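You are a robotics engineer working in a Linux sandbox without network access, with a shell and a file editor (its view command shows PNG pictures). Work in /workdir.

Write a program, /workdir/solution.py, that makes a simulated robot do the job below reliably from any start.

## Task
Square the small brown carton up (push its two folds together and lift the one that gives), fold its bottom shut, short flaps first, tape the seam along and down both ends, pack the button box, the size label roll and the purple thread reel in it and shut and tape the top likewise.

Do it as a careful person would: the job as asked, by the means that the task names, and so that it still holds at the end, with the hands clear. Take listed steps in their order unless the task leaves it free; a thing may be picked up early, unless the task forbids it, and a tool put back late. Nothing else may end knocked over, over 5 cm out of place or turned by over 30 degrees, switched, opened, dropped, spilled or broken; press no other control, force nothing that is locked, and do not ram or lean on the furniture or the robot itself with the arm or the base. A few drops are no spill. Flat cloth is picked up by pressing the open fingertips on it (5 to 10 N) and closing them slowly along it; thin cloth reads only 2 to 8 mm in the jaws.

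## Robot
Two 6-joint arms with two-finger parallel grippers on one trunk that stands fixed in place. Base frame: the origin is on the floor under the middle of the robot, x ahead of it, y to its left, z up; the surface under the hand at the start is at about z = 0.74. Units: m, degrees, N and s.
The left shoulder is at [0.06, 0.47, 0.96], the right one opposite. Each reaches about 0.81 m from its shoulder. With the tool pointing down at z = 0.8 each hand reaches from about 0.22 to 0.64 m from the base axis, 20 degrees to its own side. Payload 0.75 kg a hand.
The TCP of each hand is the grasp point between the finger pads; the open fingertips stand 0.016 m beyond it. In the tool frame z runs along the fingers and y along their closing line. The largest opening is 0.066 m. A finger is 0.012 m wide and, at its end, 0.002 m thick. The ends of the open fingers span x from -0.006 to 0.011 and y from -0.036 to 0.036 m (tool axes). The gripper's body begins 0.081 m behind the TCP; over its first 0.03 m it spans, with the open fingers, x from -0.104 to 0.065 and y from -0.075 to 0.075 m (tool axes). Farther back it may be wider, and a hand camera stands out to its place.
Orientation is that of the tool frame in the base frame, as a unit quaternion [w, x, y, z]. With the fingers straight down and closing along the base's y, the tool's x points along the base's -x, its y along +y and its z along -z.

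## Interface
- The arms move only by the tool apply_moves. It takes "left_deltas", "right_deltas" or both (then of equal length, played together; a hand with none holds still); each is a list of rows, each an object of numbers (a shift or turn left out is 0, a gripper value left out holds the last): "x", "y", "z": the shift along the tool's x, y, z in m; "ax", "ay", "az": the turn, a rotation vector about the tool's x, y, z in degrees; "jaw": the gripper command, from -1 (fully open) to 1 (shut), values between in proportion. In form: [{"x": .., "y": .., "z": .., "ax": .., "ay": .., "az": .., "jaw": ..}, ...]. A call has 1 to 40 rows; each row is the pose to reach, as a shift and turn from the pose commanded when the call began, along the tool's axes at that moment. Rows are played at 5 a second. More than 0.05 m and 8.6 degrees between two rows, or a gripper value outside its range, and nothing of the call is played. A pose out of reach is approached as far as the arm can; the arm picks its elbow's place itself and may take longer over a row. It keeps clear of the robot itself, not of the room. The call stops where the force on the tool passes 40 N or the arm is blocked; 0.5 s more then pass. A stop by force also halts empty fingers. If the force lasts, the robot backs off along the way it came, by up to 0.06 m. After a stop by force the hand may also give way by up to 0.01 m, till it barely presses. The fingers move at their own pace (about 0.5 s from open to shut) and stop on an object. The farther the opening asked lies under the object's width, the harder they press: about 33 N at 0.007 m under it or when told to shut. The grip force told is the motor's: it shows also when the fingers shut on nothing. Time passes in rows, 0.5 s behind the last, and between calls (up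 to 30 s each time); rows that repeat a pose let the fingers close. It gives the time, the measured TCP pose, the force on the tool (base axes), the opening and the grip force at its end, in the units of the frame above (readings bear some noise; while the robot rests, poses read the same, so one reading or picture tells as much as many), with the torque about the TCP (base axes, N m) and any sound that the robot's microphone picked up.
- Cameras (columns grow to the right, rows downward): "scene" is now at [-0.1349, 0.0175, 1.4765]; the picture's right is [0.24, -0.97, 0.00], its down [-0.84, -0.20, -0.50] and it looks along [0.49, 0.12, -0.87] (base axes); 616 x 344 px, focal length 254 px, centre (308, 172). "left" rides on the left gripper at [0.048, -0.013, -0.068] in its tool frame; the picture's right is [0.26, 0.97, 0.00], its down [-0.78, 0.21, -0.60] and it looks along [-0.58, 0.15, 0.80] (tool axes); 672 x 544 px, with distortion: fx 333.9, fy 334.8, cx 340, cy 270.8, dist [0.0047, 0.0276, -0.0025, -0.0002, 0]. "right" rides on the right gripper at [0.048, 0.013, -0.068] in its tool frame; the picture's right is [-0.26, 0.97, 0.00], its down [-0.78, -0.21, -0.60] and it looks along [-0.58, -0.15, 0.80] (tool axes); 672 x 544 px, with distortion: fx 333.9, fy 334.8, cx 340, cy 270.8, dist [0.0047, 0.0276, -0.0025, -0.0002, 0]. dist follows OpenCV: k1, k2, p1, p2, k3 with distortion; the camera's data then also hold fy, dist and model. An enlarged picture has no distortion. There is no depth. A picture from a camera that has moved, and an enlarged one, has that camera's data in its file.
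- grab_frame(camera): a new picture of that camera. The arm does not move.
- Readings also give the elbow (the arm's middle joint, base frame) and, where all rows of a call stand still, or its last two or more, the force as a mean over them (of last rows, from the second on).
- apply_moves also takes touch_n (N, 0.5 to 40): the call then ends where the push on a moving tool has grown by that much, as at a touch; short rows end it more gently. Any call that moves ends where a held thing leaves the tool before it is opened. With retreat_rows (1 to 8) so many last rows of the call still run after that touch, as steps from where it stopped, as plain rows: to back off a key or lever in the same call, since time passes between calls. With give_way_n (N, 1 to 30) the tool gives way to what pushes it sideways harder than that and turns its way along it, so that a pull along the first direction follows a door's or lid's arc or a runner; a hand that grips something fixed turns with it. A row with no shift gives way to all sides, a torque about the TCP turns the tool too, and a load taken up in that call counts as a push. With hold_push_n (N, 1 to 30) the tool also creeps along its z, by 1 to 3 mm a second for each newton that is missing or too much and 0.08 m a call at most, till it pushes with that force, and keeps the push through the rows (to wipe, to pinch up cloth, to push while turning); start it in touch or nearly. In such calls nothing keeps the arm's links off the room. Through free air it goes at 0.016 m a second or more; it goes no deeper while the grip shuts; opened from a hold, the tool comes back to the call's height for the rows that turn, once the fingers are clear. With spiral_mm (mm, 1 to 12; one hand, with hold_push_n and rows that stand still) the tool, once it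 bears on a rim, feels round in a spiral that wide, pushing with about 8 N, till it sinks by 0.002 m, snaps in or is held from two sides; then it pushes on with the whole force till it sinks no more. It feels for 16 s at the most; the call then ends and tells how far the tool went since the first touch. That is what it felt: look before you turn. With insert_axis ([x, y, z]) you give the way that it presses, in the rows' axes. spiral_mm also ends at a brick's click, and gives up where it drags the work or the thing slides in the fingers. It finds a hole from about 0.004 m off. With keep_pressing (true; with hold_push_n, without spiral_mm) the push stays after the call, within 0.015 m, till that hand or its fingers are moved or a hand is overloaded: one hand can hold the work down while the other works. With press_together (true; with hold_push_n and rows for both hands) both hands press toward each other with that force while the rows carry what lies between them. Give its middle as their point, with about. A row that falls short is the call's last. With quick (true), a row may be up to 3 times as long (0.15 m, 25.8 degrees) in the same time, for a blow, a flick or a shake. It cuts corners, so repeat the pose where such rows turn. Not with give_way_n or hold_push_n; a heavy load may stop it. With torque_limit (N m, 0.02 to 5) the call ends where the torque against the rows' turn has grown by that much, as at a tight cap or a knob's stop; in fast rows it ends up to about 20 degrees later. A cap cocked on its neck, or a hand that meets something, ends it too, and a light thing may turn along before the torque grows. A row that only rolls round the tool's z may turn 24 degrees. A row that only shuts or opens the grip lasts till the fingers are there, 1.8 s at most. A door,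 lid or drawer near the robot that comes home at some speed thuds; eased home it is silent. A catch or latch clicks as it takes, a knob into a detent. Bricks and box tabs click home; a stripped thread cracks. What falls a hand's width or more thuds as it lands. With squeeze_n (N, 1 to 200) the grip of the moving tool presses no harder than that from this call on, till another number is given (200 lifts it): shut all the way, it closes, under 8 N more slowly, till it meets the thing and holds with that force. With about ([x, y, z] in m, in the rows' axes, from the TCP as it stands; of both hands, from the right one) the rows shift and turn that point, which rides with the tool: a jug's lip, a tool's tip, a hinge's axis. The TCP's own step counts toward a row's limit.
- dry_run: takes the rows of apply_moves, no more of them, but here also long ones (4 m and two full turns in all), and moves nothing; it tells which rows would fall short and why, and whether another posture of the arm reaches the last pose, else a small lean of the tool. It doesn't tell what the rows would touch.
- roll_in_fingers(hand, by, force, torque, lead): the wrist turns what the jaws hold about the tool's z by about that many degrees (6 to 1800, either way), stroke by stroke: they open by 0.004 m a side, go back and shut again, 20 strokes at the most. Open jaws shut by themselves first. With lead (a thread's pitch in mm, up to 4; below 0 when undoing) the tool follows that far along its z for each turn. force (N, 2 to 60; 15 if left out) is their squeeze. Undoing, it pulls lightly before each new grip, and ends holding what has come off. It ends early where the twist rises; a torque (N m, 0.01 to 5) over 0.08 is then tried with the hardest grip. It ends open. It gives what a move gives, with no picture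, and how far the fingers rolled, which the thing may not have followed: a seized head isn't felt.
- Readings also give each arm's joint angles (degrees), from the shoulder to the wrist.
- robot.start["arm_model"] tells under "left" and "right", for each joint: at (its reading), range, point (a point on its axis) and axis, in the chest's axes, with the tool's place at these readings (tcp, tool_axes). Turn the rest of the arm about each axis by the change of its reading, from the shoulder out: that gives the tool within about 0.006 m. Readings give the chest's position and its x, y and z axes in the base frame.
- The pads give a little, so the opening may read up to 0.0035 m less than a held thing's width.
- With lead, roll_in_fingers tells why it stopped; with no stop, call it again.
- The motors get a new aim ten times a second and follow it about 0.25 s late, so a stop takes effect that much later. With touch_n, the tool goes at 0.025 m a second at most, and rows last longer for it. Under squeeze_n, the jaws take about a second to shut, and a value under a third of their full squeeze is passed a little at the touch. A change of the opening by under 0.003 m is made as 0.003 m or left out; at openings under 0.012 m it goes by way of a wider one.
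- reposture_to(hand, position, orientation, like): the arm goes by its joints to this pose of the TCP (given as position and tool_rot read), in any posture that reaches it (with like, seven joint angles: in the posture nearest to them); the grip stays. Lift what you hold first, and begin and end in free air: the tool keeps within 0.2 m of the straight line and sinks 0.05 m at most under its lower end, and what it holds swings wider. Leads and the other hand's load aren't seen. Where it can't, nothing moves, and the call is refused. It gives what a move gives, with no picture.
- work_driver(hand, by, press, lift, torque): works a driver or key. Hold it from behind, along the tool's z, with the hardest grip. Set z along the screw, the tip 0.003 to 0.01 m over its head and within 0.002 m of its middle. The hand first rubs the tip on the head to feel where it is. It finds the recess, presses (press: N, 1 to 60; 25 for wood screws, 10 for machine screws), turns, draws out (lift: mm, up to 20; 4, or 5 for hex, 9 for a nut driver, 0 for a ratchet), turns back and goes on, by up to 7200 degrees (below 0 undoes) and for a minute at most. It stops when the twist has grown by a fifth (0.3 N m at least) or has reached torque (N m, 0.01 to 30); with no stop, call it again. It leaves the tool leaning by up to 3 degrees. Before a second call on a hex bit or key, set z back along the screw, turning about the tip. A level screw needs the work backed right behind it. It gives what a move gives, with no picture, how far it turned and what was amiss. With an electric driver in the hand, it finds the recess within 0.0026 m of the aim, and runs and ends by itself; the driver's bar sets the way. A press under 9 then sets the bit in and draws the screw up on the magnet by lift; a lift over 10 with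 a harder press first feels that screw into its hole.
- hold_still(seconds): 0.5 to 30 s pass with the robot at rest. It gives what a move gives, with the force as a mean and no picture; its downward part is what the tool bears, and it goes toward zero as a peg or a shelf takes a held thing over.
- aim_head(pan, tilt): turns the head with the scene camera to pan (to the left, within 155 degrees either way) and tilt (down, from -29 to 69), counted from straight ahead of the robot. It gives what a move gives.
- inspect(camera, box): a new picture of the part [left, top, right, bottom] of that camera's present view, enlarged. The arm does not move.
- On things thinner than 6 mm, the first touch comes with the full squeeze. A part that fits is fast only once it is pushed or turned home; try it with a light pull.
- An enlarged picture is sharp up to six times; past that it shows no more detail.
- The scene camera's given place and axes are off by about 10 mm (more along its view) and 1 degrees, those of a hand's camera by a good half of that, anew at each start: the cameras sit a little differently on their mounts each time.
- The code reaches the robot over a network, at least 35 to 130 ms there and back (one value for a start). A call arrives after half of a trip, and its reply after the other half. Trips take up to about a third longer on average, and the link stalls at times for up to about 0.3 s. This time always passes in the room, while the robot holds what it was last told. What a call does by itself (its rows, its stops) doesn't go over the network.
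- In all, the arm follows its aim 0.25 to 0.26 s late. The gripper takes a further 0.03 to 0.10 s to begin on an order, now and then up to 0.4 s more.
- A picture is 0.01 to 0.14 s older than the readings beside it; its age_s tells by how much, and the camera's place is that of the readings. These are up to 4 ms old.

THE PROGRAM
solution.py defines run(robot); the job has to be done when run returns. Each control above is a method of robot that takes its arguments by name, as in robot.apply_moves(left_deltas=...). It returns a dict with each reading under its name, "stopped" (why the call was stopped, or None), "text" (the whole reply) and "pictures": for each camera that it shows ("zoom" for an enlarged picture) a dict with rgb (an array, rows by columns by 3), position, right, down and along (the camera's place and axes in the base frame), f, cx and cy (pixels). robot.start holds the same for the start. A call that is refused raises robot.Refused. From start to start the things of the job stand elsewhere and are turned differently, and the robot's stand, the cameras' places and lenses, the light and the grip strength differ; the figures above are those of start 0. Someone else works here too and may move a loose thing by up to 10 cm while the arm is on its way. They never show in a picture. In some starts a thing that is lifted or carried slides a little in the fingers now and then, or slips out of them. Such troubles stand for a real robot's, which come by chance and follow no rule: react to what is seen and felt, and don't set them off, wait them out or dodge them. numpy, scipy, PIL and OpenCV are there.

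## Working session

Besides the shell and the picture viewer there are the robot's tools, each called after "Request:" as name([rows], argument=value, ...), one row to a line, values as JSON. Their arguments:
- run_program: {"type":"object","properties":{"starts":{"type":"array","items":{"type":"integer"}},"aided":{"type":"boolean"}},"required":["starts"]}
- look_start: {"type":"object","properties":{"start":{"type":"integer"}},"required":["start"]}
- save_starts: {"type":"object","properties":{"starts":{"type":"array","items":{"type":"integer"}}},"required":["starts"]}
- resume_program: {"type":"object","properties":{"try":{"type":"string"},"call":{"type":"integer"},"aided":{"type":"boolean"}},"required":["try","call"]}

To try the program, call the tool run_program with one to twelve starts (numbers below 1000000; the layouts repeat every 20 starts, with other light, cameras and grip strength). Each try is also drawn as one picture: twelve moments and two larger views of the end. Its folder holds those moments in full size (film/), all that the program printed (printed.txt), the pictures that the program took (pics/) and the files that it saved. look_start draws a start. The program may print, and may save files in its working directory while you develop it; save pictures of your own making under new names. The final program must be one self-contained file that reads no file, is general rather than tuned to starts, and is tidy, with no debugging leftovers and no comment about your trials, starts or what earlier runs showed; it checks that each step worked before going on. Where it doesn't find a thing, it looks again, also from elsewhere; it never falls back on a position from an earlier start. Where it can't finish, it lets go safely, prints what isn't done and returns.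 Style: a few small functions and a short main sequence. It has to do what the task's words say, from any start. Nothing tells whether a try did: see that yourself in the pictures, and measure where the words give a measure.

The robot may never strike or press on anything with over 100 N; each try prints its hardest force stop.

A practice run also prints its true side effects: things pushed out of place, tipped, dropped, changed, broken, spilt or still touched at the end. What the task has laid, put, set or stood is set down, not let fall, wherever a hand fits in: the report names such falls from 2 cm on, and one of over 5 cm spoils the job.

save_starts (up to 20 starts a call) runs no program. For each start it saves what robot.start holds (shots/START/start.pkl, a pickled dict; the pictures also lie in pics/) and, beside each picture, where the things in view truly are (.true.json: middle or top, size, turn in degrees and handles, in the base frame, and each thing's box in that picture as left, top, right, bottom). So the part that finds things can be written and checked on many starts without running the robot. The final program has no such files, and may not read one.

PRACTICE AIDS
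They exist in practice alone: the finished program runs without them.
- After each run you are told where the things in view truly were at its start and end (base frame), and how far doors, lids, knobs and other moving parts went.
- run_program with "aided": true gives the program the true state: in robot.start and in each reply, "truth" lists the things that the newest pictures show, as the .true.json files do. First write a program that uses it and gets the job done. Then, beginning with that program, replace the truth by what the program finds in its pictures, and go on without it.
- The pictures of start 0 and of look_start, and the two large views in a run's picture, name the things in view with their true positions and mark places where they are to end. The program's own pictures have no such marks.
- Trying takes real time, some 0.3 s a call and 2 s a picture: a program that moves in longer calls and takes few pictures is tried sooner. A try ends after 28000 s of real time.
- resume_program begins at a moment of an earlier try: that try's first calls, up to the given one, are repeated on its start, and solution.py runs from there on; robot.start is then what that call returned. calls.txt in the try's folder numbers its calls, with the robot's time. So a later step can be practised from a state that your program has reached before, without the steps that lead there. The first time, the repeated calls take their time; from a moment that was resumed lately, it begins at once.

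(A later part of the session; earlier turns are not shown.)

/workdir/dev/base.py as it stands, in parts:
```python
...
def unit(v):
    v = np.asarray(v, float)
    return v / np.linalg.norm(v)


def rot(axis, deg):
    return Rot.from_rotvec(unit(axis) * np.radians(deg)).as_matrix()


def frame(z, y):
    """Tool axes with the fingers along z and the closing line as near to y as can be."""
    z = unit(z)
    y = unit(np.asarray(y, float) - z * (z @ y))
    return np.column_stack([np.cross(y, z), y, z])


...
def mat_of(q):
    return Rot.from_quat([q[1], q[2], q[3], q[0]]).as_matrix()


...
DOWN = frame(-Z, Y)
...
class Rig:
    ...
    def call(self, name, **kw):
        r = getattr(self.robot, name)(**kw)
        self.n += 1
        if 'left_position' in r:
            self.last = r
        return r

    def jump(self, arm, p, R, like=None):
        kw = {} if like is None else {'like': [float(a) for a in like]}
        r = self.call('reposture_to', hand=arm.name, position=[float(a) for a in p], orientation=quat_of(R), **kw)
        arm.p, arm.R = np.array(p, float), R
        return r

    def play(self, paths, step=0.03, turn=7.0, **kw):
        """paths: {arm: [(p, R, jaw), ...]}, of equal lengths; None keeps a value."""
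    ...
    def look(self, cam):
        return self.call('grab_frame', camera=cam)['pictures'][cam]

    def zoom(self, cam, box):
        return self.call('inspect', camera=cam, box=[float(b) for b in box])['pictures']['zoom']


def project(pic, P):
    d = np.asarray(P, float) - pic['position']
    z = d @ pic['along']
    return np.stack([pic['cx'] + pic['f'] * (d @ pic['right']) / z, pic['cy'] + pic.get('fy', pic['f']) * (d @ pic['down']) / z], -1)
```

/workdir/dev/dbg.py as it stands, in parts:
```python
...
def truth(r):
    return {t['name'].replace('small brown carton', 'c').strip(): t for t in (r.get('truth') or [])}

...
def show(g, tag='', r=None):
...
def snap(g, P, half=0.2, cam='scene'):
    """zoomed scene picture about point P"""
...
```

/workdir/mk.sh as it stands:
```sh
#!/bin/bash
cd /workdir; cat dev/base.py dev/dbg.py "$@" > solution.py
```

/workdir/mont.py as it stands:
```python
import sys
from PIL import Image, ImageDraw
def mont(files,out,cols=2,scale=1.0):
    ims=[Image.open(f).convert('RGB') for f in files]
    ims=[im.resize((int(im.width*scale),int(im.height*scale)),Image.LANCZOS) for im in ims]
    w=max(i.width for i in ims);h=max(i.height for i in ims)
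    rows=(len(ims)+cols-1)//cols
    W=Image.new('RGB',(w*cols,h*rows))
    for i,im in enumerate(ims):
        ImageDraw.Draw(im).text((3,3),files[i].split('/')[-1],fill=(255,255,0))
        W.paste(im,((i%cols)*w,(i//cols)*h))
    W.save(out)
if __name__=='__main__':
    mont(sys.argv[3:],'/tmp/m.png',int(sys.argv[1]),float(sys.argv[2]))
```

Request:
run_program(starts=[1], aided=true)

```text
start 1: the program ran to its end; ended at 25 s after 23 calls; force stops 0; side effects: parcel gun is still touched; picture: runs/005_start1/film.png
truly, at the start (base frame, m): small brown carton middle [0.378, -0.118, 0.742], turned -87.0 degrees; button box middle [0.283, 0.024, 0.756], turned 83.0 degrees; small brown carton inside top [0.336, -0.12, 0.808], turned -87.0 degrees; size label roll middle [0.378, 0.09, 0.755], turned 88.0 degrees; purple thread reel middle [0.532, 0.101, 0.769], turned 134.0 degrees; small brown carton back top flap middle [0.467, -0.243, 0.75], turned to 0.0 degrees (shut 90.0, open 0.0); small brown carton back wall middle [0.386, -0.247, 0.75], turned to 178.0 degrees (shut 90.0, open 0.0); carton leaflet middle [0.61, -0.165, 0.873], turned -89.0 degrees; small brown carton back bottom flap middle [0.305, -0.252, 0.75], turned to 0.0 degrees (shut 90.0, open 0.0); small brown carton front top flap middle [0.46, -0.113, 0.742], turned to 0.0 degrees (shut 90.0, open 0.0); small brown carton left top flap middle [0.454, -0.083, 0.748], turned to 0.0 degrees (shut 90.0, open 0.0); small brown carton left wall middle [0.377, -0.088, 0.748], turned to 2.0 degrees (shut 90.0, open 0.0); green thumb knob middle [0.349, 0.21, 0.757], turned -90.0 degrees; small brown carton front bottom flap middle [0.297, -0.123, 0.742], turned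 to 0.0 degrees (shut 90.0, open 0.0); blue thumb knob middle [0.401, 0.21, 0.757], turned -90.0 degrees; small brown carton left bottom flap middle [0.299, -0.092, 0.748], turned to 0.0 degrees (shut 90.0, open 0.0)
truly, at the end (base frame, m): small brown carton middle [0.378, -0.118, 0.742], turned -87.0 degrees; button box middle [0.283, 0.024, 0.756], turned 83.0 degrees; small brown carton inside top [0.336, -0.12, 0.808], turned -87.0 degrees; size label roll middle [0.378, 0.09, 0.755], turned 88.0 degrees; purple thread reel middle [0.532, 0.101, 0.769], turned 134.0 degrees; red tape gun middle [0.22, -0.344, 1.003], turned 141.0 degrees; tension spring middle [0.349, 0.26, 0.757], turned -90.0 degrees; eyelet bar middle [0.362, 0.44, 0.75], turned -88.0 degrees; tension spring middle [0.401, 0.26, 0.757], turned -90.0 degrees; green thumb knob middle [0.349, 0.21, 0.757], turned -90.0 degrees; small brown carton right bottom flap middle [0.311, -0.282, 0.744], turned to -0.0 degrees (shut 90.0, open 0.0); small brown carton back bottom flap middle [0.305, -0.252, 0.75], turned to 0.0 degrees (shut 90.0, open 0.0); blue thumb knob middle [0.401, 0.21, 0.757], turned -90.0 degrees; small brown carton right wall middle [0.388, -0.278, 0.744], turned to 2.0 degrees (shut 90.0, open 0.0); tension spring middle [0.453, 0.26, 0.757], turned -90.0 degrees; small brown carton back wall middle [0.386, -0.247, 0.75], turned to 178.0 degrees (shut 90.0, open 0.0)
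truly, parts that move: small brown carton back top flap turns from 90 (shut) to 0 (open) degrees: 0 at the start, 0 to 0 on the way, 0 at the end; small brown carton back wall turns from 90 (shut) to 0 (open) degrees: 178 at the start, 178 to 178 on the way, 178 at the end; small brown carton back bottom flap turns from 90 (shut) to 0 (open) degrees: 0 at the start, 0 to 0 on the way, 0 at the end; small brown carton front top flap turns from 90 (shut) to 0 (open) degrees: 0 at the start, 0 to 0 on the way, 0 at the end; small brown carton left top flap turns from 90 (shut) to 0 (open) degrees: 0 at the start, 0 to 0 on the way, 0 at the end; small brown carton left wall turns from 90 (shut) to 0 (open) degrees: 2 at the start, 2 to 2 on the way, 2 at the end; small brown carton front bottom flap turns from 90 (shut) to 0 (open) degrees: 0 at the start, 0 to 0 on the way, 0 at the end; small brown carton left bottom flap turns from 90 (shut) to 0 (open) degrees: 0 at the start, 0 to 0 on the way, 0 at the end
.] r=[1. 1. 0.] F=[ 2. -3.  2.] w=0.066 q=[ 27. -16. 110.  -0.  87.  27.]
    r p=[ 0.299 -0.404  1.037] e=[ -1.  -4. -13.] r=[-1.  3.  0.] F=[  0.  -0. -10.] w=0.022 q=[ 16. -19. 114.  -0.  88.   4.]
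#14  t=19.1
    l p=[0.3   0.349 1.044] e=[-1. -1. -6.] r=[1. 1. 0.] F=[ 3. -3.  1.] w=0.066 q=[ 27. -16. 110.  -0.  87.  27.]
    r p=[ 0.298 -0.402  1.04 ] e=[ -2.  -2. -10.] r=[-1.  2. -1.] F=[ 5.  1. -5.] w=0.022 q=[ 16. -19. 114.  -0.  88. -28.]
  pic 16
     carton [0.378, -0.118, 0.742] yaw -87.0 tilt 0 z [0.74, 0.743];babof=0.0 rw=2.0 baw=178.0
{'name': 'red tape gun', 'centre': [0.322, -0.348, 0.947], 'size': [0.307, 0.125, 0.058], 'yaw': 47.0, 'tilt': 59, 'foot_top_z': [0.796, 1.098], 'handles': [[0.301, -0.397, 1.026]]}
#17  t=21.4
    l p=[0.3   0.349 1.044] e=[-1. -1. -6.] r=[1. 1. 0.] F=[ 2. -3.  1.] w=0.066 q=[ 27. -16. 110.  -0.  87.  27.]
    r p=[ 0.299 -0.402  1.04 ] e=[ -1.  -2. -10.] r=[-1.  2. -1.] F=[ 4. -0. -5.] w=0.022 q=[ 16. -19. 114.  -0.  88. -73.]
  pic 18
     carton [0.378, -0.118, 0.742] yaw -87.0 tilt 0 z [0.74, 0.743];babof=0.0 rw=2.0 baw=178.0
{'name': 'red tape gun', 'centre': [0.278, -0.344, 0.949], 'size': [0.307, 0.125, 0.058], 'yaw': 93.0, 'tilt': 58, 'foot_top_z': [0.799, 1.099], 'handles': [[0.297, -0.395, 1.027]]}
#19  t=23.5
    l p=[0.299 0.35  1.044] e=[-1. -1. -6.] r=[1. 1. 0.] F=[ 4. -2.  0.] w=0.066 q=[ 27. -16. 110.  -0.  87.  27.]
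    r p=[ 0.299 -0.401  1.043] e=[-1. -1. -7.] r=[-1.  0. -0.] F=[-9. -2. -8.] w=0.022 q=[ 11.   7.  96.   8. 122. -77.]
  pic 20
     carton [0.378, -0.118, 0.742] yaw -87.0 tilt 0 z [0.74, 0.743];babof=0.0 rw=2.0 baw=178.0
{'name': 'red tape gun', 'centre': [0.223, -0.344, 0.997], 'size': [0.307, 0.125, 0.058], 'yaw': 139.0, 'tilt': 71, 'foot_top_z': [0.851, 1.144], 'handles': [[0.292, -0.394, 1.04]]}
#21  t=24.6
    l p=[0.299 0.35  1.044] e=[-1. -1. -6.] r=[1. 1. 0.] F=[ 2. -2. -0.] w=0.066 q=[ 27. -16. 110.  -0.  87.  27.]
    r p=[ 0.299 -0.401  1.041] e=[-1. -1. -9.] r=[ -1. -40.   0.] F=[-9. -1. -7.] w=0.022 q=[ 10.  10.  95.   9. 124. -77.]
    right hand out of reach, approached as far as the arm can: row 2 (row 2: joint 5 at its end (1 is at the shoulder); short by 0.002 m and 8.0 degrees)
  pic 22
     carton [0.378, -0.118, 0.742] yaw -87.0 tilt 0 z [0.74, 0.743];babof=0.0 rw=2.0 baw=178.0
{'name': 'red tape gun', 'centre': [0.22, -0.344, 1.003], 'size': [0.307, 0.125, 0.058], 'yaw': 141.0, 'tilt': 73, 'foot_top_z': [0.862, 1.143], 'handles': [[0.291, -0.394, 1.039]]}
```

```bash
cd /workdir; grep -v '^    l p' runs/005_start1/printed.txt | head -22 | cut -c1-260; python3 mont.py 3 0.9 runs/005_start1/pics/0{03,06,08,12}*.png runs/005_start1/pics/0{16,18,20,23}*.png
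```

```text
#2  t=3.3
    r p=[ 0.506 -0.478  0.909] e=[-4. -2. -8.] r=[-0.  1. -0.] F=[-17.   0.  -1.] w=0.066 q=[ -1.  44.  55.  -1. 111. -15.]
{'name': 'red tape gun', 'centre': [0.503, -0.476, 0.769], 'size': [0.307, 0.125, 0.058], 'yaw': 1.0, 'tilt': 0, 'foot_top_z': [0.74, 0.798], 'handles': [[0.41, -0.495, 0.769]]}
#5  t=7.2
    r p=[ 0.401 -0.494  0.846] e=[-9.  1. -4.] r=[-0.  1. -1.] F=[-8.  2.  1.] w=0.066 q=[ -4.  12. 119.  -0.  50. -15.]
#7  t=8.6
    r p=[ 0.409 -0.494  0.773] e=[-1.  1.  1.] r=[-0.  0. -0.] F=[3. 0. 4.] w=0.066 q=[ -4.  23. 120.  -0.  37. -16.]
#9  t=10.5
    r p=[ 0.408 -0.494  0.772] e=[-2.  1.  0.] r=[-0.  0. -0.] F=[-4. -1.  3.] w=0.022 q=[ -4.  23. 120.  -0.  37. -16.]
#10  t=13.1
    r p=[ 0.4   -0.494  0.883] e=[-10.   1. -17.] r=[ 0.  3. -0.] F=[  0.   0. -10.] w=0.022 q=[ -4.   8. 115.  -0.  60. -16.]
{'name': 'red tape gun', 'centre': [0.484, -0.462, 0.835], 'size': [0.307, 0.125, 0.058], 'yaw': 8.0, 'tilt': 27, 'foot_top_z': [0.736, 0.934], 'handles': [[0.404, -0.491, 0.876]]}
#12  t=16.1
    r p=[ 0.299 -0.404  1.037] e=[ -1.  -4. -13.] r=[-1.  3.  0.] F=[  0.  -0. -10.] w=0.022 q=[ 16. -19. 114.  -0.  88.   4.]
#14  t=19.1
    r p=[ 0.298 -0.402  1.04 ] e=[ -2.  -2. -10.] r=[-1.  2. -1.] F=[ 5.  1. -5.] w=0.022 q=[ 16. -19. 114.  -0.  88. -28.]
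  pic 16
     carton [0.378, -0.118, 0.742] yaw -87.0 tilt 0 z [0.74, 0.743];babof=0.0 rw=2.0 baw=178.0
{'name': 'red tape gun', 'centre': [0.322, -0.348, 0.947], 'size': [0.307, 0.125, 0.058], 'yaw': 47.0, 'tilt': 59, 'foot_top_z': [0.796, 1.098], 'handles': [[0.301, -0.397, 1.026]]}
#17  t=21.4
    r p=[ 0.299 -0.402  1.04 ] e=[ -1.  -2. -10.] r=[-1.  2. -1.] F=[ 4. -0. -5.] w=0.022 q=[ 16. -19. 114.  -0.  88. -73.]
  pic 18Traceback (most recent call last):
  File "/workdir/mont.py", line 14, in <module>
    mont(sys.argv[3:],'/tmp/m.png',int(sys.argv[1]),float(sys.argv[2]))
    ~~~~^^^^^^^^^^^^^^^^^^^^^^^^^^^^^^^^^^^^^^^^^^^^^^^^^^^^^^^^^^^^^^^
  File "/workdir/mont.py", line 4, in mont
    ims=[Image.open(f).convert('RGB') for f in files]
         ~~~~~~~~~~^^^
    fp = builtins.open(filename, "rb")
FileNotFoundError: [Errno 2] No such file or directory: 'runs/005_start1/pics/006*.png'
```

View /tmp/m.png

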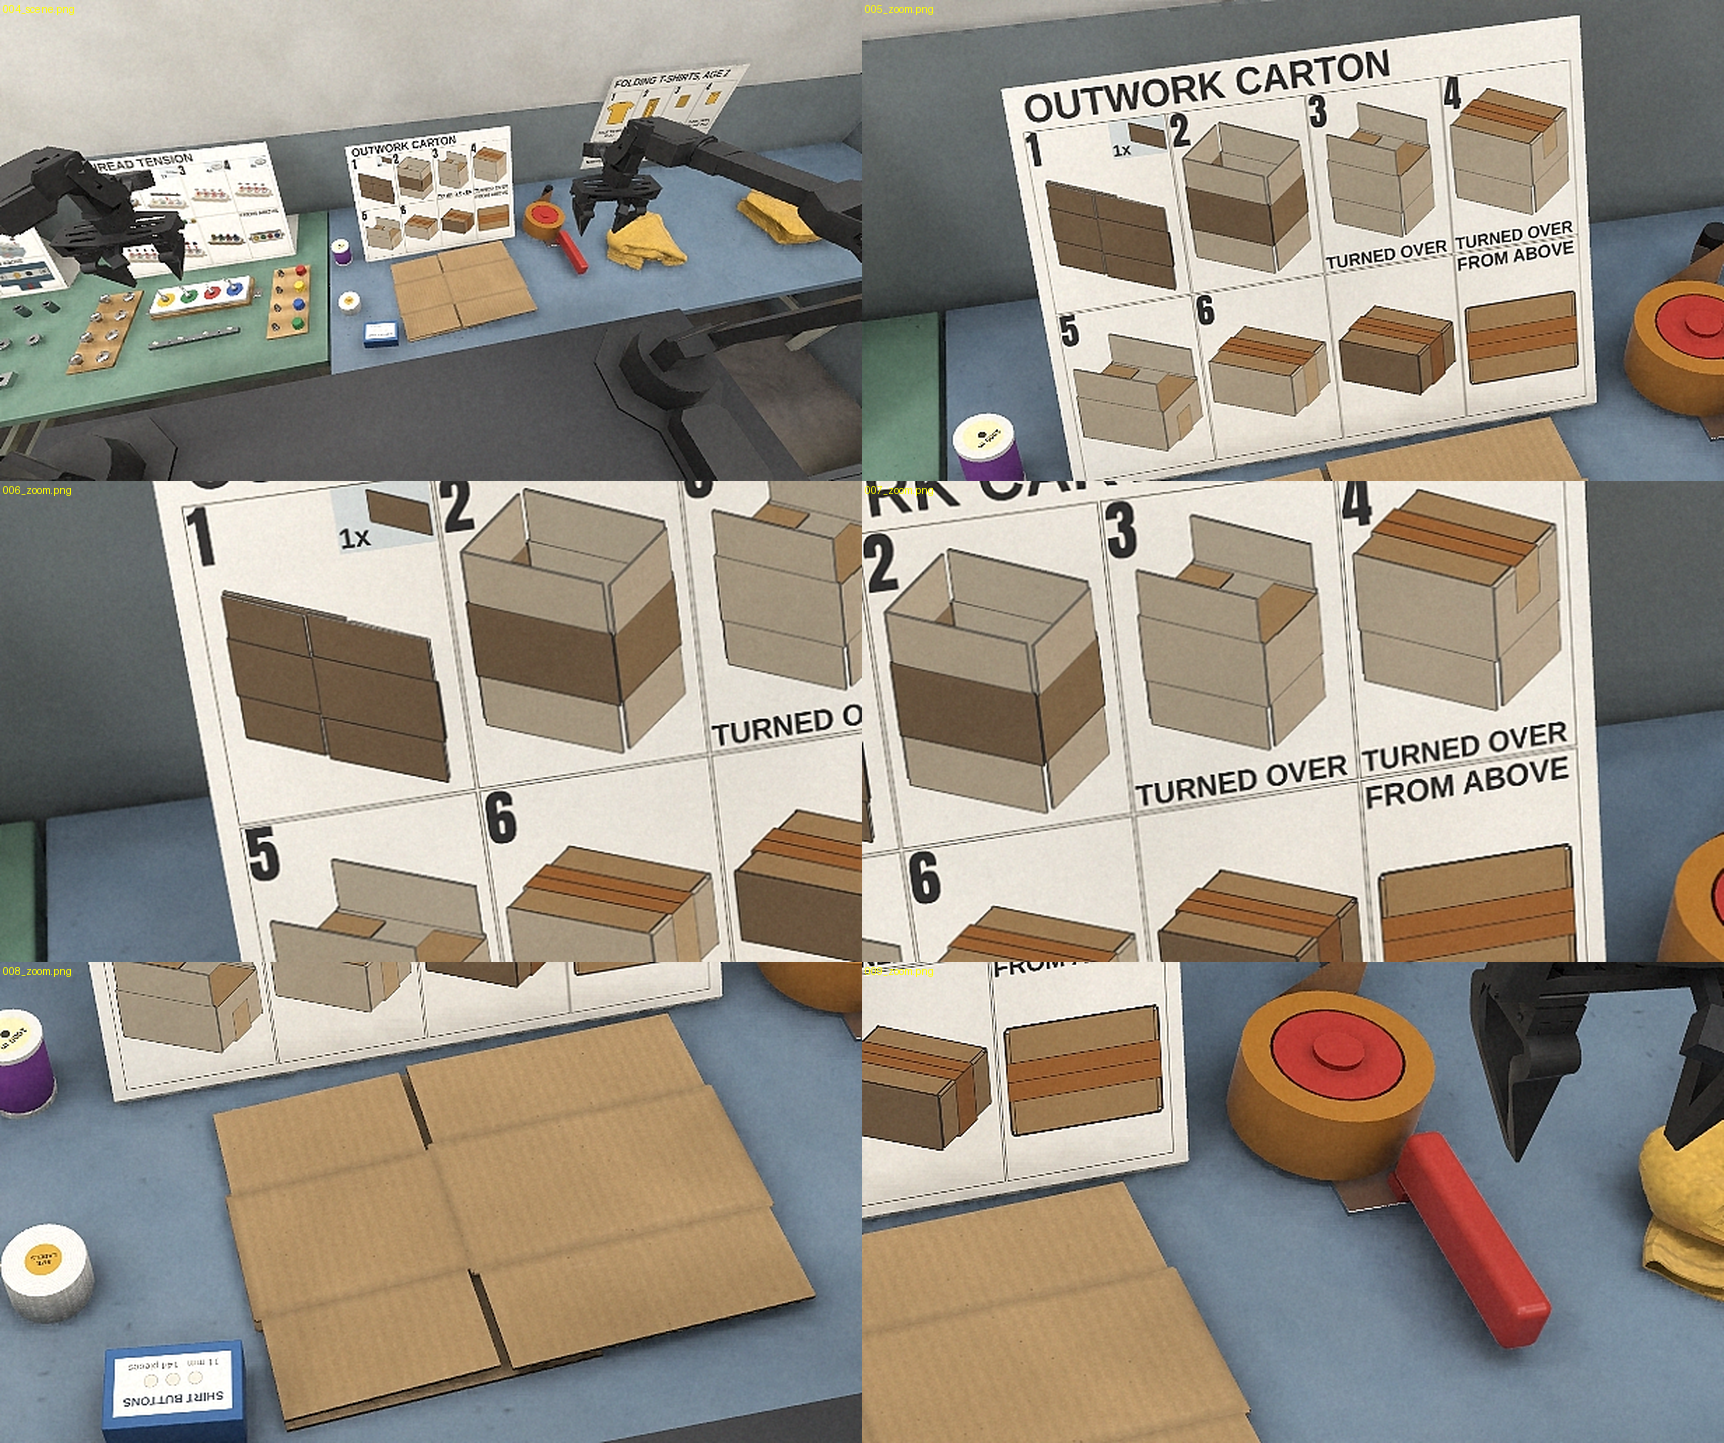

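```bash
cd /workdir; rm -f /tmp/m.png; ls runs/005_start1/pics/*.png | xargs -n1 basename | tr '\n' ' '; python3 mont.py 3 0.9 $(ls runs/005_start1/pics/*.png | grep -v 000_ | grep -v scene)
```

```text
000_left.png 000_right.png 000_scene.png 003_right.png 007_right.png 009_right.png 013_right.png 018_scene.png 019_zoom.png 021_zoom.png 023_zoom.png 026_zoom.png 027_right.png 
```

View /tmp/m.png

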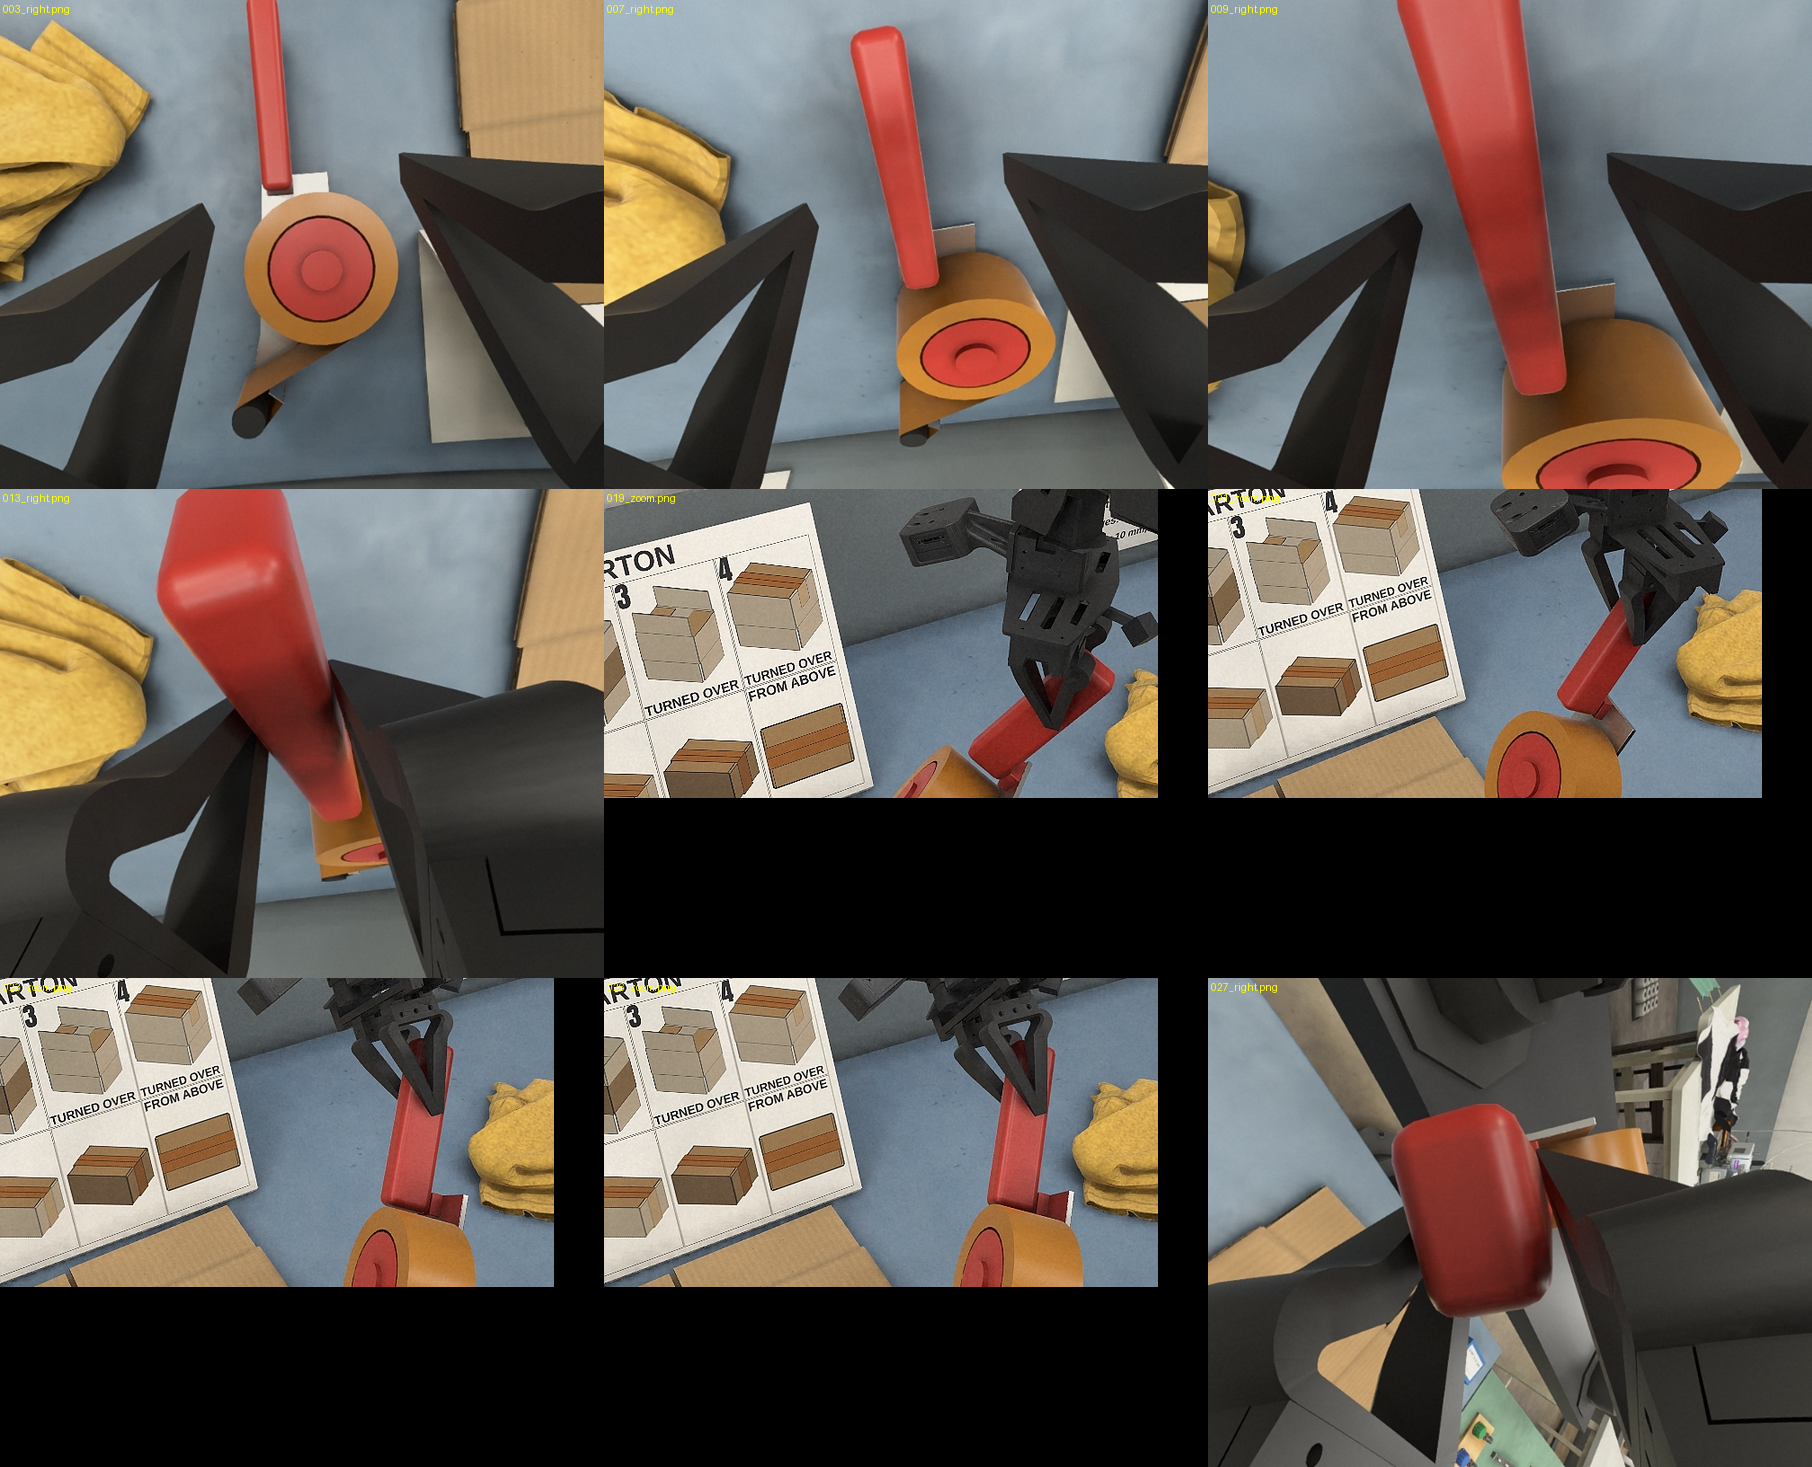

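```bash
cd /workdir; cat > dev/kin.py <<'E'


class Kin:
    """Closed-form kinematics of one arm, from the shoulder to the TCP."""
    UPPER, FORE, HAND, KINK = 0.30594, 0.3, 0.19975, np.radians(11.25)
    LIMITS = np.array([[-175, 175], [-104, 70], [2, 178], [-175, 175], [-105, 126], [-175, 175]], float)

    def __init__(self, side):
        self.side = side
        self.shoulder = np.array([0.06, 0.47 * side, 0.96])

    def solve(self, p, R):
        """All postures that reach the pose, as (joints in degrees, elbow, wrist)."""
        w = np.asarray(p) - self.HAND * R[:, 2]
        d = w - self.shoulder
        rho, dist = np.hypot(d[0], d[1]), np.linalg.norm(d)
        if dist > self.UPPER + self.FORE - 1e-4 or dist < 0.05:
            return []
        yaw = np.arctan2(d[1], d[0])
        aim = np.arctan2(rho, d[2])
        a1 = aim - np.arccos((self.UPPER ** 2 + dist ** 2 - self.FORE ** 2) / (2 * self.UPPER * dist))
        a2 = aim + np.arccos((self.FORE ** 2 + dist ** 2 - self.UPPER ** 2) / (2 * self.FORE * dist))
        out_dir = np.array([np.cos(yaw), np.sin(yaw), 0])
        elbow = self.shoulder + self.UPPER * (np.sin(a1) * out_dir + np.cos(a1) * Z)
        fore = np.sin(a2) * out_dir + np.cos(a2) * Z
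        side = np.cross(Z, out_dir)
        M = np.column_stack([np.cross(side, fore), side, fore]).T @ R @ np.diag([1., 1, 1])
        found = []
        for s in (1, -1):
            pitch = s * np.arccos(np.clip(M[2, 2], -1, 1))
            roll = np.arctan2(s * M[1, 2], s * M[0, 2])
            spin = np.arctan2(s * M[2, 1], -s * M[2, 0])
            q = np.degrees([-self.side * yaw, a1 - self.KINK, a2 - a1 + self.KINK, -self.side * roll, pitch, -self.side * spin])
            found.append((q, elbow, w))
        return found

    def margin(self, q):
        return np.minimum(q - self.LIMITS[:, 0], self.LIMITS[:, 1] - q).min()
E
cat > /tmp/t.py <<'E'
exec(open('dev/base.py').read()+open('dev/kin.py').read())
np.set_printoptions(suppress=True,precision=1)
import pickle
d=pickle.load(open('shots/0/start.pkl','rb'))
for h,s in (('left',1),('right',-1)):
    print(d[h+'_joint angles'],[f[0] for f in Kin(s).solve(d[h+'_position'],mat_of(d[h+'_tool_rot']))])
    # FK test with model
    m=d['arm_model'][h]; dq=np.array([10,5,0,-10,40,-30,50.])
    p=np.array(m['tcp']);R=np.array(m['tool_axes']).T
    for j in range(6,-1,-1):
        if j==2: continue
        Q=rot(m['axis'][j],dq[j]); p=Q@(p-m['point'][j])+m['point'][j]; R=Q@R
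    print(np.array(m['at'])+dq,[f[0] for f in Kin(s).solve(p+[0,0,.96],R)])
E
python3 /tmp/t.py
cat > ortho.py <<'E'
import json,numpy as np,cv2,sys
def load(f):
    p=json.load(open(f.replace('.png','.json'))); p={k:(np.array(v) if isinstance(v,list) else v) for k,v in p.items()}
    p['rgb']=cv2.imread(f)[:,:,::-1].copy(); return p
def proj(p,P):
    d=P-p['position']; z=d@p['along']; x=d@p['right']/z; y=d@p['down']/z
    if 'dist' in p and p['dist'] is not None:
        k1,k2,p1,p2,k3=p['dist']; r=x*x+y*y; s=1+k1*r+k2*r*r+k3*r**3
        x,y=x*s+2*p1*x*y+p2*(r+2*x*x),y*s+p1*(r+2*y*y)+2*p2*x*y
    return p['cx']+p['f']*x,p['cy']+p.get('fy',p['f'])*y
def ortho(p,x0,x1,y0,y1,z,res=0.0005,grid=0.02):
    xs=np.arange(x1,x0,-res);ys=np.arange(y1,y0,-res)
    P=np.stack(np.broadcast_arrays(xs[:,None],ys[None],z),-1)
    u,v=proj(p,P); im=cv2.remap(p['rgb'],u.astype('f4'),v.astype('f4'),cv2.INTER_CUBIC)
    if grid:
        for x in np.arange(np.ceil(x0/grid)*grid,x1,grid):
            r=int((x1-x)/res); im[r:r+1,::3]=(255,255,0); cv2.putText(im,'%.2f'%x,(0,r),0,0.35,(255,255,255))
        for y in np.arange(np.ceil(y0/grid)*grid,y1,grid):
            c=int((y1-y)/res); im[::3,c:c+1]=(255,255,0); cv2.putText(im,'%.2f'%y,(c-15,10),0,0.35,(255,255,255))
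    return im
E
cat > dev/e2.py <<'E'

def cam_at(C, along, right, side=-1):
    Rc = np.column_stack([[0.26*side, 0.97, 0.0], [-0.78, 0.21*side, -0.60], [-0.58, 0.15*side, 0.80]])
    u,_,vt = np.linalg.svd(Rc); Rc = u@vt
    a = unit(along); r_ = unit(np.array(right) - a * (a @ right))
    R = np.column_stack([r_, np.cross(a, r_), a]) @ Rc.T
    return np.array(C) - R @ [0.048, -0.013*side, -0.068], R
def run(robot):
    g = Rig(robot)
    g.jump(g.L, [0.3, 0.35, 1.05], DOWN)
    H = np.array([0.59, -0.50, 0.77])
    for C, rt in (([0.53, -0.50, 0.96], Y), ([0.58, -0.66, 0.92], -X), ([0.66, -0.64, 0.92], -X), ([0.52, -0.38, 0.95], X+Y)):
        p, R = cam_at(C, H - C, rt)
        try: g.jump(g.R, p, R)
        except robot.Refused as e: print(e); continue
        show(g)
        r = g.call('grab_frame', camera='right'); print(truth(r).get('red tape gun'))
        u,v = project(r['pictures']['right'], H)
        g.zoom('right', [int(u-90), int(v-73), int(u+90), int(v+73)])
E
sed -i 's#cat dev/base.py dev/dbg.py#cat dev/base.py dev/kin.py dev/dbg.py#' mk.sh; ./mk.sh dev/e2.py
```

```text
[52.7, 21.1, 0.0, 66.3, 0.0, 93.9, 52.5] [array([52.7, 21. , 66.3,  0. , 94. , 52.6]), array([  52.7,   21. ,   66.3, -180. ,  -94. , -127.4])]
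[ 62.7  26.1   0.   56.3  40.   63.9 102.5] [array([ 62.8,  26. ,  56.3,  40. ,  63.9, 102.6]), array([  62.8,   26. ,   56.3, -140. ,  -63.9,  -77.4])]
[40.6, 8.5, 0.0, 94.4, 0.0, 78.2, 40.3] [array([40.5,  8.4, 94.5, -0. , 78.2, 40.3]), array([  40.5,    8.4,   94.5,  180. ,  -78.2, -139.7])]
[50.6 13.5  0.  84.4 40.  48.2 90.3] [array([50.6, 13.5, 84.5, 39.9, 48.2, 90.4]), array([  50.6,   13.5,   84.5, -140.1,  -48.2,  -89.6])]
```

Request:
run_program(starts=[2], aided=true)

```text
start 2: the program ran to its end; ended at 9 s after 11 calls; force stops 0; side effects: none; picture: runs/006_start2/film.png
truly, at the start (base frame, m): small brown carton middle [0.354, -0.058, 0.742], turned -89.0 degrees; button box middle [0.325, 0.137, 0.756], turned -84.0 degrees; small brown carton inside top [0.312, -0.059, 0.808], turned -89.0 degrees; size label roll middle [0.445, 0.086, 0.755], turned -168.0 degrees; purple thread reel middle [0.485, 0.166, 0.769], turned -140.0 degrees; small brown carton back wall middle [0.357, -0.188, 0.75], turned to 178.0 degrees (shut 90.0, open 0.0); small brown carton back bottom flap middle [0.275, -0.19, 0.75], turned to 0.0 degrees (shut 90.0, open 0.0); small brown carton left wall middle [0.353, -0.028, 0.748], turned to 2.0 degrees (shut 90.0, open 0.0); small brown carton front bottom flap middle [0.272, -0.06, 0.742], turned to 0.0 degrees (shut 90.0, open 0.0); small brown carton left bottom flap middle [0.276, -0.029, 0.748], turned to 0.0 degrees (shut 90.0, open 0.0); small brown carton back top flap middle [0.438, -0.186, 0.75], turned to 0.0 degrees (shut 90.0, open 0.0); small brown carton front top flap middle [0.435, -0.056, 0.742], turned to 0.0 degrees (shut 90.0, open 0.0); small brown carton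 left top flap middle [0.43, -0.026, 0.748], turned to 0.0 degrees (shut 90.0, open 0.0); green thumb knob middle [0.349, 0.31, 0.757], turned -90.0 degrees; blue thumb knob middle [0.401, 0.31, 0.757], turned -90.0 degrees; carton leaflet middle [0.641, -0.063, 0.873], turned -90.0 degrees
truly, at the end (base frame, m): small brown carton middle [0.354, -0.058, 0.742], turned -89.0 degrees; button box middle [0.325, 0.137, 0.756], turned -84.0 degrees; small brown carton inside top [0.312, -0.059, 0.808], turned -89.0 degrees; size label roll middle [0.445, 0.086, 0.755], turned -168.0 degrees; purple thread reel middle [0.485, 0.166, 0.769], turned -140.0 degrees; red tape gun middle [0.508, -0.374, 0.769], turned 9.0 degrees; yellow t-shirt middle [0.436, -0.607, 0.763], its own corners (two of the hem, then the upper outer ends) [[0.347, -0.627, 0.742], [0.417, -0.686, 0.755], [0.491, -0.695, 0.751], [0.401, -0.506, 0.741]], the middle of its top edge [0.543, -0.64, 0.754], 24% lying open; small brown carton back top flap middle [0.438, -0.186, 0.75], turned to 0.0 degrees (shut 90.0, open 0.0); tension spring middle [0.349, 0.36, 0.757], turned -90.0 degrees; green thumb knob middle [0.349, 0.31, 0.757], turned -90.0 degrees; tension spring middle [0.401, 0.36, 0.757], turned -90.0 degrees; blue thumb knob middle [0.401, 0.31, 0.757], turned -90.0 degrees; small brown carton back wall middle [0.357, -0.188, 0.75], turned to 178.0 degrees (shut 90.0, open 0.0); spring peg board middle [0.427, 0.335, 0.747], turned -90.0 degrees; yellow thumb knob middle [0.453, 0.31, 0.757], turned -90.0 degrees; tension spring middle [0.505, 0.36, 0.757], turned -90.0 degrees
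truly, parts that move: small brown carton back wall turns from 90 (shut) to 0 (open) degrees: 178 at the start, 178 to 178 on the way, 178 at the end; small brown carton back bottom flap turns from 90 (shut) to 0 (open) degrees: 0 at the start, 0 to 0 on the way, 0 at the end; small brown carton left wall turns from 90 (shut) to 0 (open) degrees: 2 at the start, 2 to 2 on the way, 2 at the end; small brown carton front bottom flap turns from 90 (shut) to 0 (open) degrees: 0 at the start, 0 to 0 on the way, 0 at the end; small brown carton left bottom flap turns from 90 (shut) to 0 (open) degrees: 0 at the start, 0 to 0 on the way, 0 at the end; small brown carton back top flap turns from 90 (shut) to 0 (open) degrees: 0 at the start, 0 to 0 on the way, 0 at the end; small brown carton front top flap turns from 90 (shut) to 0 (open) degrees: 0 at the start, 0 to 0 on the way, 0 at the end; small brown carton left top flap turns from 90 (shut) to 0 (open) degrees: 0 at the start, 0 to 0 on the way, 0 at the end
#2  t=3.4
    l p=[0.3   0.348 1.045] e=[ 0. -2. -5.] r=[1. 1. 0.] F=[ 5. -4.  3.] w=0.066 q=[ 27. -16. 110.   0.  87.  27.]
    r p=[ 0.55  -0.502  0.87 ] e=[-5. -1. -9.] r=[-0.  1. -0.] F=[-18.   1.  -2.] w=0.066 q=[ -3.  49.  51.  -1. 100. -18.]
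{'name': 'red tape gun', 'centre': [0.508, -0.374, 0.769], 'size': [0.307, 0.125, 0.058], 'yaw': 9.0, 'tilt': 0, 'foot_top_z': [0.74, 0.798], 'handles': [[0.418, -0.406, 0.769]]}
#5  t=5.6
    l p=[0.3   0.348 1.045] e=[ 0. -2. -5.] r=[1. 1. 0.] F=[ 6. -4.  4.] w=0.066 q=[ 27. -16. 110.   0.  87.  27.]
    r p=[ 0.58  -0.597  0.842] e=[ -4.   2. -20.] r=[ 1.  2. -0.] F=[16. -4. -3.] w=0.066 q=[ -18.   46.   60.   10.   77. -123.]
{'name': 'red tape gun', 'centre': [0.508, -0.374, 0.769], 'size': [0.307, 0.125, 0.058], 'yaw': 9.0, 'tilt': 0, 'foot_top_z': [0.74, 0.798], 'handles': [[0.418, -0.406, 0.769]]}
it found no way there; nothing moved
#8  t=8.7
    l p=[0.3   0.349 1.045] e=[-0. -1. -5.] r=[1. 1. 0.] F=[ 5. -4.  2.] w=0.066 q=[ 27. -16. 110.   0.  87.  27.]
    r p=[ 0.543 -0.427  0.866] e=[ -3.  -3. -17.] r=[-0.  2.  0.] F=[14.  0. -2.] w=0.066 q=[ 7. 37. 72. -4. 79. 43.]
{'name': 'red tape gun', 'centre': [0.508, -0.374, 0.769], 'size': [0.307, 0.125, 0.058], 'yaw': 9.0, 'tilt': 0, 'foot_top_z': [0.74, 0.798], 'handles': [[0.418, -0.406, 0.769]]}
```

```bash
cd /workdir; cat >> dev/dbg.py <<'E'
import builtins
_log = open('log.txt', 'w')
def print(*a):
    builtins.print(*a, file=_log, flush=True)
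def cam_at(C, along, right, side=-1):
    Rc = np.column_stack([[0.26*side, 0.97, 0.0], [-0.78, 0.21*side, -0.60], [-0.58, 0.15*side, 0.80]])
    u,_,vt = np.linalg.svd(Rc); Rc = u@vt
    a = unit(along); r_ = unit(np.array(right) - a * (a @ right))
    R = np.column_stack([r_, np.cross(a, r_), a]) @ Rc.T
    return np.array(C) - R @ [0.048, -0.013*side, -0.068], R
E
cat > dev/e3.py <<'E'

def run(robot):
    g = Rig(robot)
    g.jump(g.L, [0.3, 0.35, 1.05], DOWN)
    H = np.array([0.625, -0.50, 0.77])
    for C, rt in (([0.56, -0.50, 0.93], Y), ([0.60, -0.64, 0.92], -X), ([0.60, -0.40, 0.95], X+Y)):
        p, R = cam_at(C, H - C, rt)
        try: g.jump(g.R, p, R)
        except robot.Refused as e: print(e); continue
        r = g.call('grab_frame', camera='right')
        u,v = project(r['pictures']['right'], H)
        g.zoom('right', [int(u-110), int(v-89), int(u+110), int(v+89)])
    g.call('aim_head', pan=-20, tilt=42)
    pic = g.look('scene')
    P = np.array([0.40, -0.2, 0.95]); d = unit(P + 0.1*Z - pic['position'])
    z = unit(np.cross(Z, d))
    for y in (d, np.cross(d, z)):
        g.jump(g.R, P + 0.1*Z + 0.08*z, frame(z, y)); show(g); print(g.R.pos.tolist(), g.R.axes.tolist())
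        snap(g, P + 0.1*Z, 0.2)
    # squaring
    c = np.array([0.378, -0.118, 0.74]); u = rot(Z, -87) @ X; v = np.cross(Z, u)
    s, k = np.sin(np.radians(45)), np.cos(np.radians(45))
    RL = frame(s*u - k*Z, X)
    s, k = np.sin(np.radians(30)), np.cos(np.radians(30))
    RR = frame(-s*u - k*Z, -X)
    tl = c - 0.108*u - 0.016*RL[:, 2]; tr = c + 0.24*u - 0.016*RR[:, 2]
    g.jump(g.R, tr + 0.1*Z, RR); g.jump(g.L, tl + 0.1*Z, RL)
    g.play({g.L: [(tl + 0.025*Z,)], g.R: [(tr + 0.025*Z,)]}); show(g, 'above')
    for h in (0.012, 0.006, 0.0, -0.006):
        g.play({g.L: [(tl + h*Z,)], g.R: [(tr + h*Z,)]}); show(g, 'h %g' % h)
    snap(g, c + 0.06*u, 0.25)
    g.play({g.L: [(tl + 0.012*u - 0.002*Z,)], g.R: [(tr - 0.02*u - 0.002*Z,)]}, step=0.005); show(g, 'in')
    snap(g, c + 0.06*u, 0.25)
    hinge = c + 0.095*u
    def at(a, r=0.118):
        return (hinge + r*(np.cos(np.radians(a))*u + np.sin(np.radians(a))*Z) - 0.016*RR[:, 2],)
    for a0, a1 in ((0, 15), (15, 45), (45, 80)):
        g.play({g.R: [at(a) for a in np.linspace(a0, a1, 6)[1:]]}); show(g, 'arc %d' % a1)
        snap(g, c + 0.06*u + 0.05*Z, 0.25)
E
./mk.sh dev/e3.py
```

```text
(no output)
```

Request:
run_program(starts=[1], aided=true)

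```text
start 1: the program ran to its end; ended at 32 s after 31 calls; force stops 1, the hardest at 46 N; side effects: parcel left is still touched; parcel labels is still touched; picture: runs/007_start1/film.png
truly, at the start (base frame, m): small brown carton middle [0.378, -0.118, 0.742], turned -87.0 degrees; button box middle [0.283, 0.024, 0.756], turned 83.0 degrees; small brown carton inside top [0.336, -0.12, 0.808], turned -87.0 degrees; size label roll middle [0.378, 0.09, 0.755], turned 88.0 degrees; purple thread reel middle [0.532, 0.101, 0.769], turned 134.0 degrees; small brown carton back top flap middle [0.467, -0.243, 0.75], turned to 0.0 degrees (shut 90.0, open 0.0); small brown carton back wall middle [0.386, -0.247, 0.75], turned to 178.0 degrees (shut 90.0, open 0.0); carton leaflet middle [0.61, -0.165, 0.873], turned -89.0 degrees; small brown carton back bottom flap middle [0.305, -0.252, 0.75], turned to 0.0 degrees (shut 90.0, open 0.0); small brown carton front top flap middle [0.46, -0.113, 0.742], turned to 0.0 degrees (shut 90.0, open 0.0); small brown carton left top flap middle [0.454, -0.083, 0.748], turned to 0.0 degrees (shut 90.0, open 0.0); small brown carton left wall middle [0.377, -0.088, 0.748], turned to 2.0 degrees (shut 90.0, open 0.0); green thumb knob middle [0.349, 0.21, 0.757], turned -90.0 degrees; small brown carton front bottom flap middle [0.297, -0.123, 0.742], turned to 0.0 degrees (shut 90.0, open 0.0); blue thumb knob middle [0.401, 0.21, 0.757], turned -90.0 degrees; small brown carton left bottom flap middle [0.299, -0.092, 0.748], turned to 0.0 degrees (shut 90.0, open 0.0)
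truly, at the end (base frame, m): small brown carton middle [0.378, -0.112, 0.742], turned -88.0 degrees; button box middle [0.283, 0.024, 0.756], turned 83.0 degrees; small brown carton inside top [0.336, -0.114, 0.808], turned -88.0 degrees; size label roll middle [0.389, 0.074, 0.755], turned 89.0 degrees; purple thread reel middle [0.515, 0.166, 0.769], turned 102.0 degrees; small brown carton left wall middle [0.377, -0.082, 0.748], turned to 2.0 degrees (shut 90.0, open 0.0); small brown carton left top flap middle [0.454, -0.079, 0.748], turned to 0.0 degrees (shut 90.0, open 0.0); small brown carton left bottom flap middle [0.3, -0.085, 0.748], turned to 0.0 degrees (shut 90.0, open 0.0); small brown carton back wall middle [0.384, -0.242, 0.75], turned to 178.0 degrees (shut 90.0, open 0.0); small brown carton front top flap middle [0.46, -0.109, 0.742], turned to 0.0 degrees (shut 90.0, open 0.0); small brown carton back top flap middle [0.465, -0.238, 0.75], turned to 0.0 degrees (shut 90.0, open 0.0); small brown carton front bottom flap middle [0.297, -0.115, 0.742], turned to 0.0 degrees (shut 90.0, open 0.0); small brown carton back bottom flap middle [0.303, -0.245, 0.75], turned to 0.0 degrees (shut 90.0, open 0.0); carton leaflet middle [0.593, -0.061, 0.873], turned -86.0 degrees; blue thumb knob middle [0.401, 0.21, 0.757], turned -90.0 degrees; green thumb knob middle [0.349, 0.21, 0.757], turned -90.0 degrees
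truly, parts that move: small brown carton back top flap turns from 90 (shut) to 0 (open) degrees: 0 at the start, 0 to 0 on the way, 0 at the end; small brown carton back wall turns from 90 (shut) to 0 (open) degrees: 178 at the start, 178 to 178 on the way, 178 at the end; small brown carton back bottom flap turns from 90 (shut) to 0 (open) degrees: 0 at the start, 0 to 0 on the way, 0 at the end; small brown carton front top flap turns from 90 (shut) to 0 (open) degrees: 0 at the start, 0 to 0 on the way, 0 at the end; small brown carton left top flap turns from 90 (shut) to 0 (open) degrees: 0 at the start, 0 to 0 on the way, 0 at the end; small brown carton left wall turns from 90 (shut) to 0 (open) degrees: 2 at the start, 2 to 2 on the way, 2 at the end; small brown carton front bottom flap turns from 90 (shut) to 0 (open) degrees: 0 at the start, 0 to 0 on the way, 0 at the end; small brown carton left bottom flap turns from 90 (shut) to 0 (open) degrees: 0 at the start, 0 to 0 on the way, 0 at the end
```

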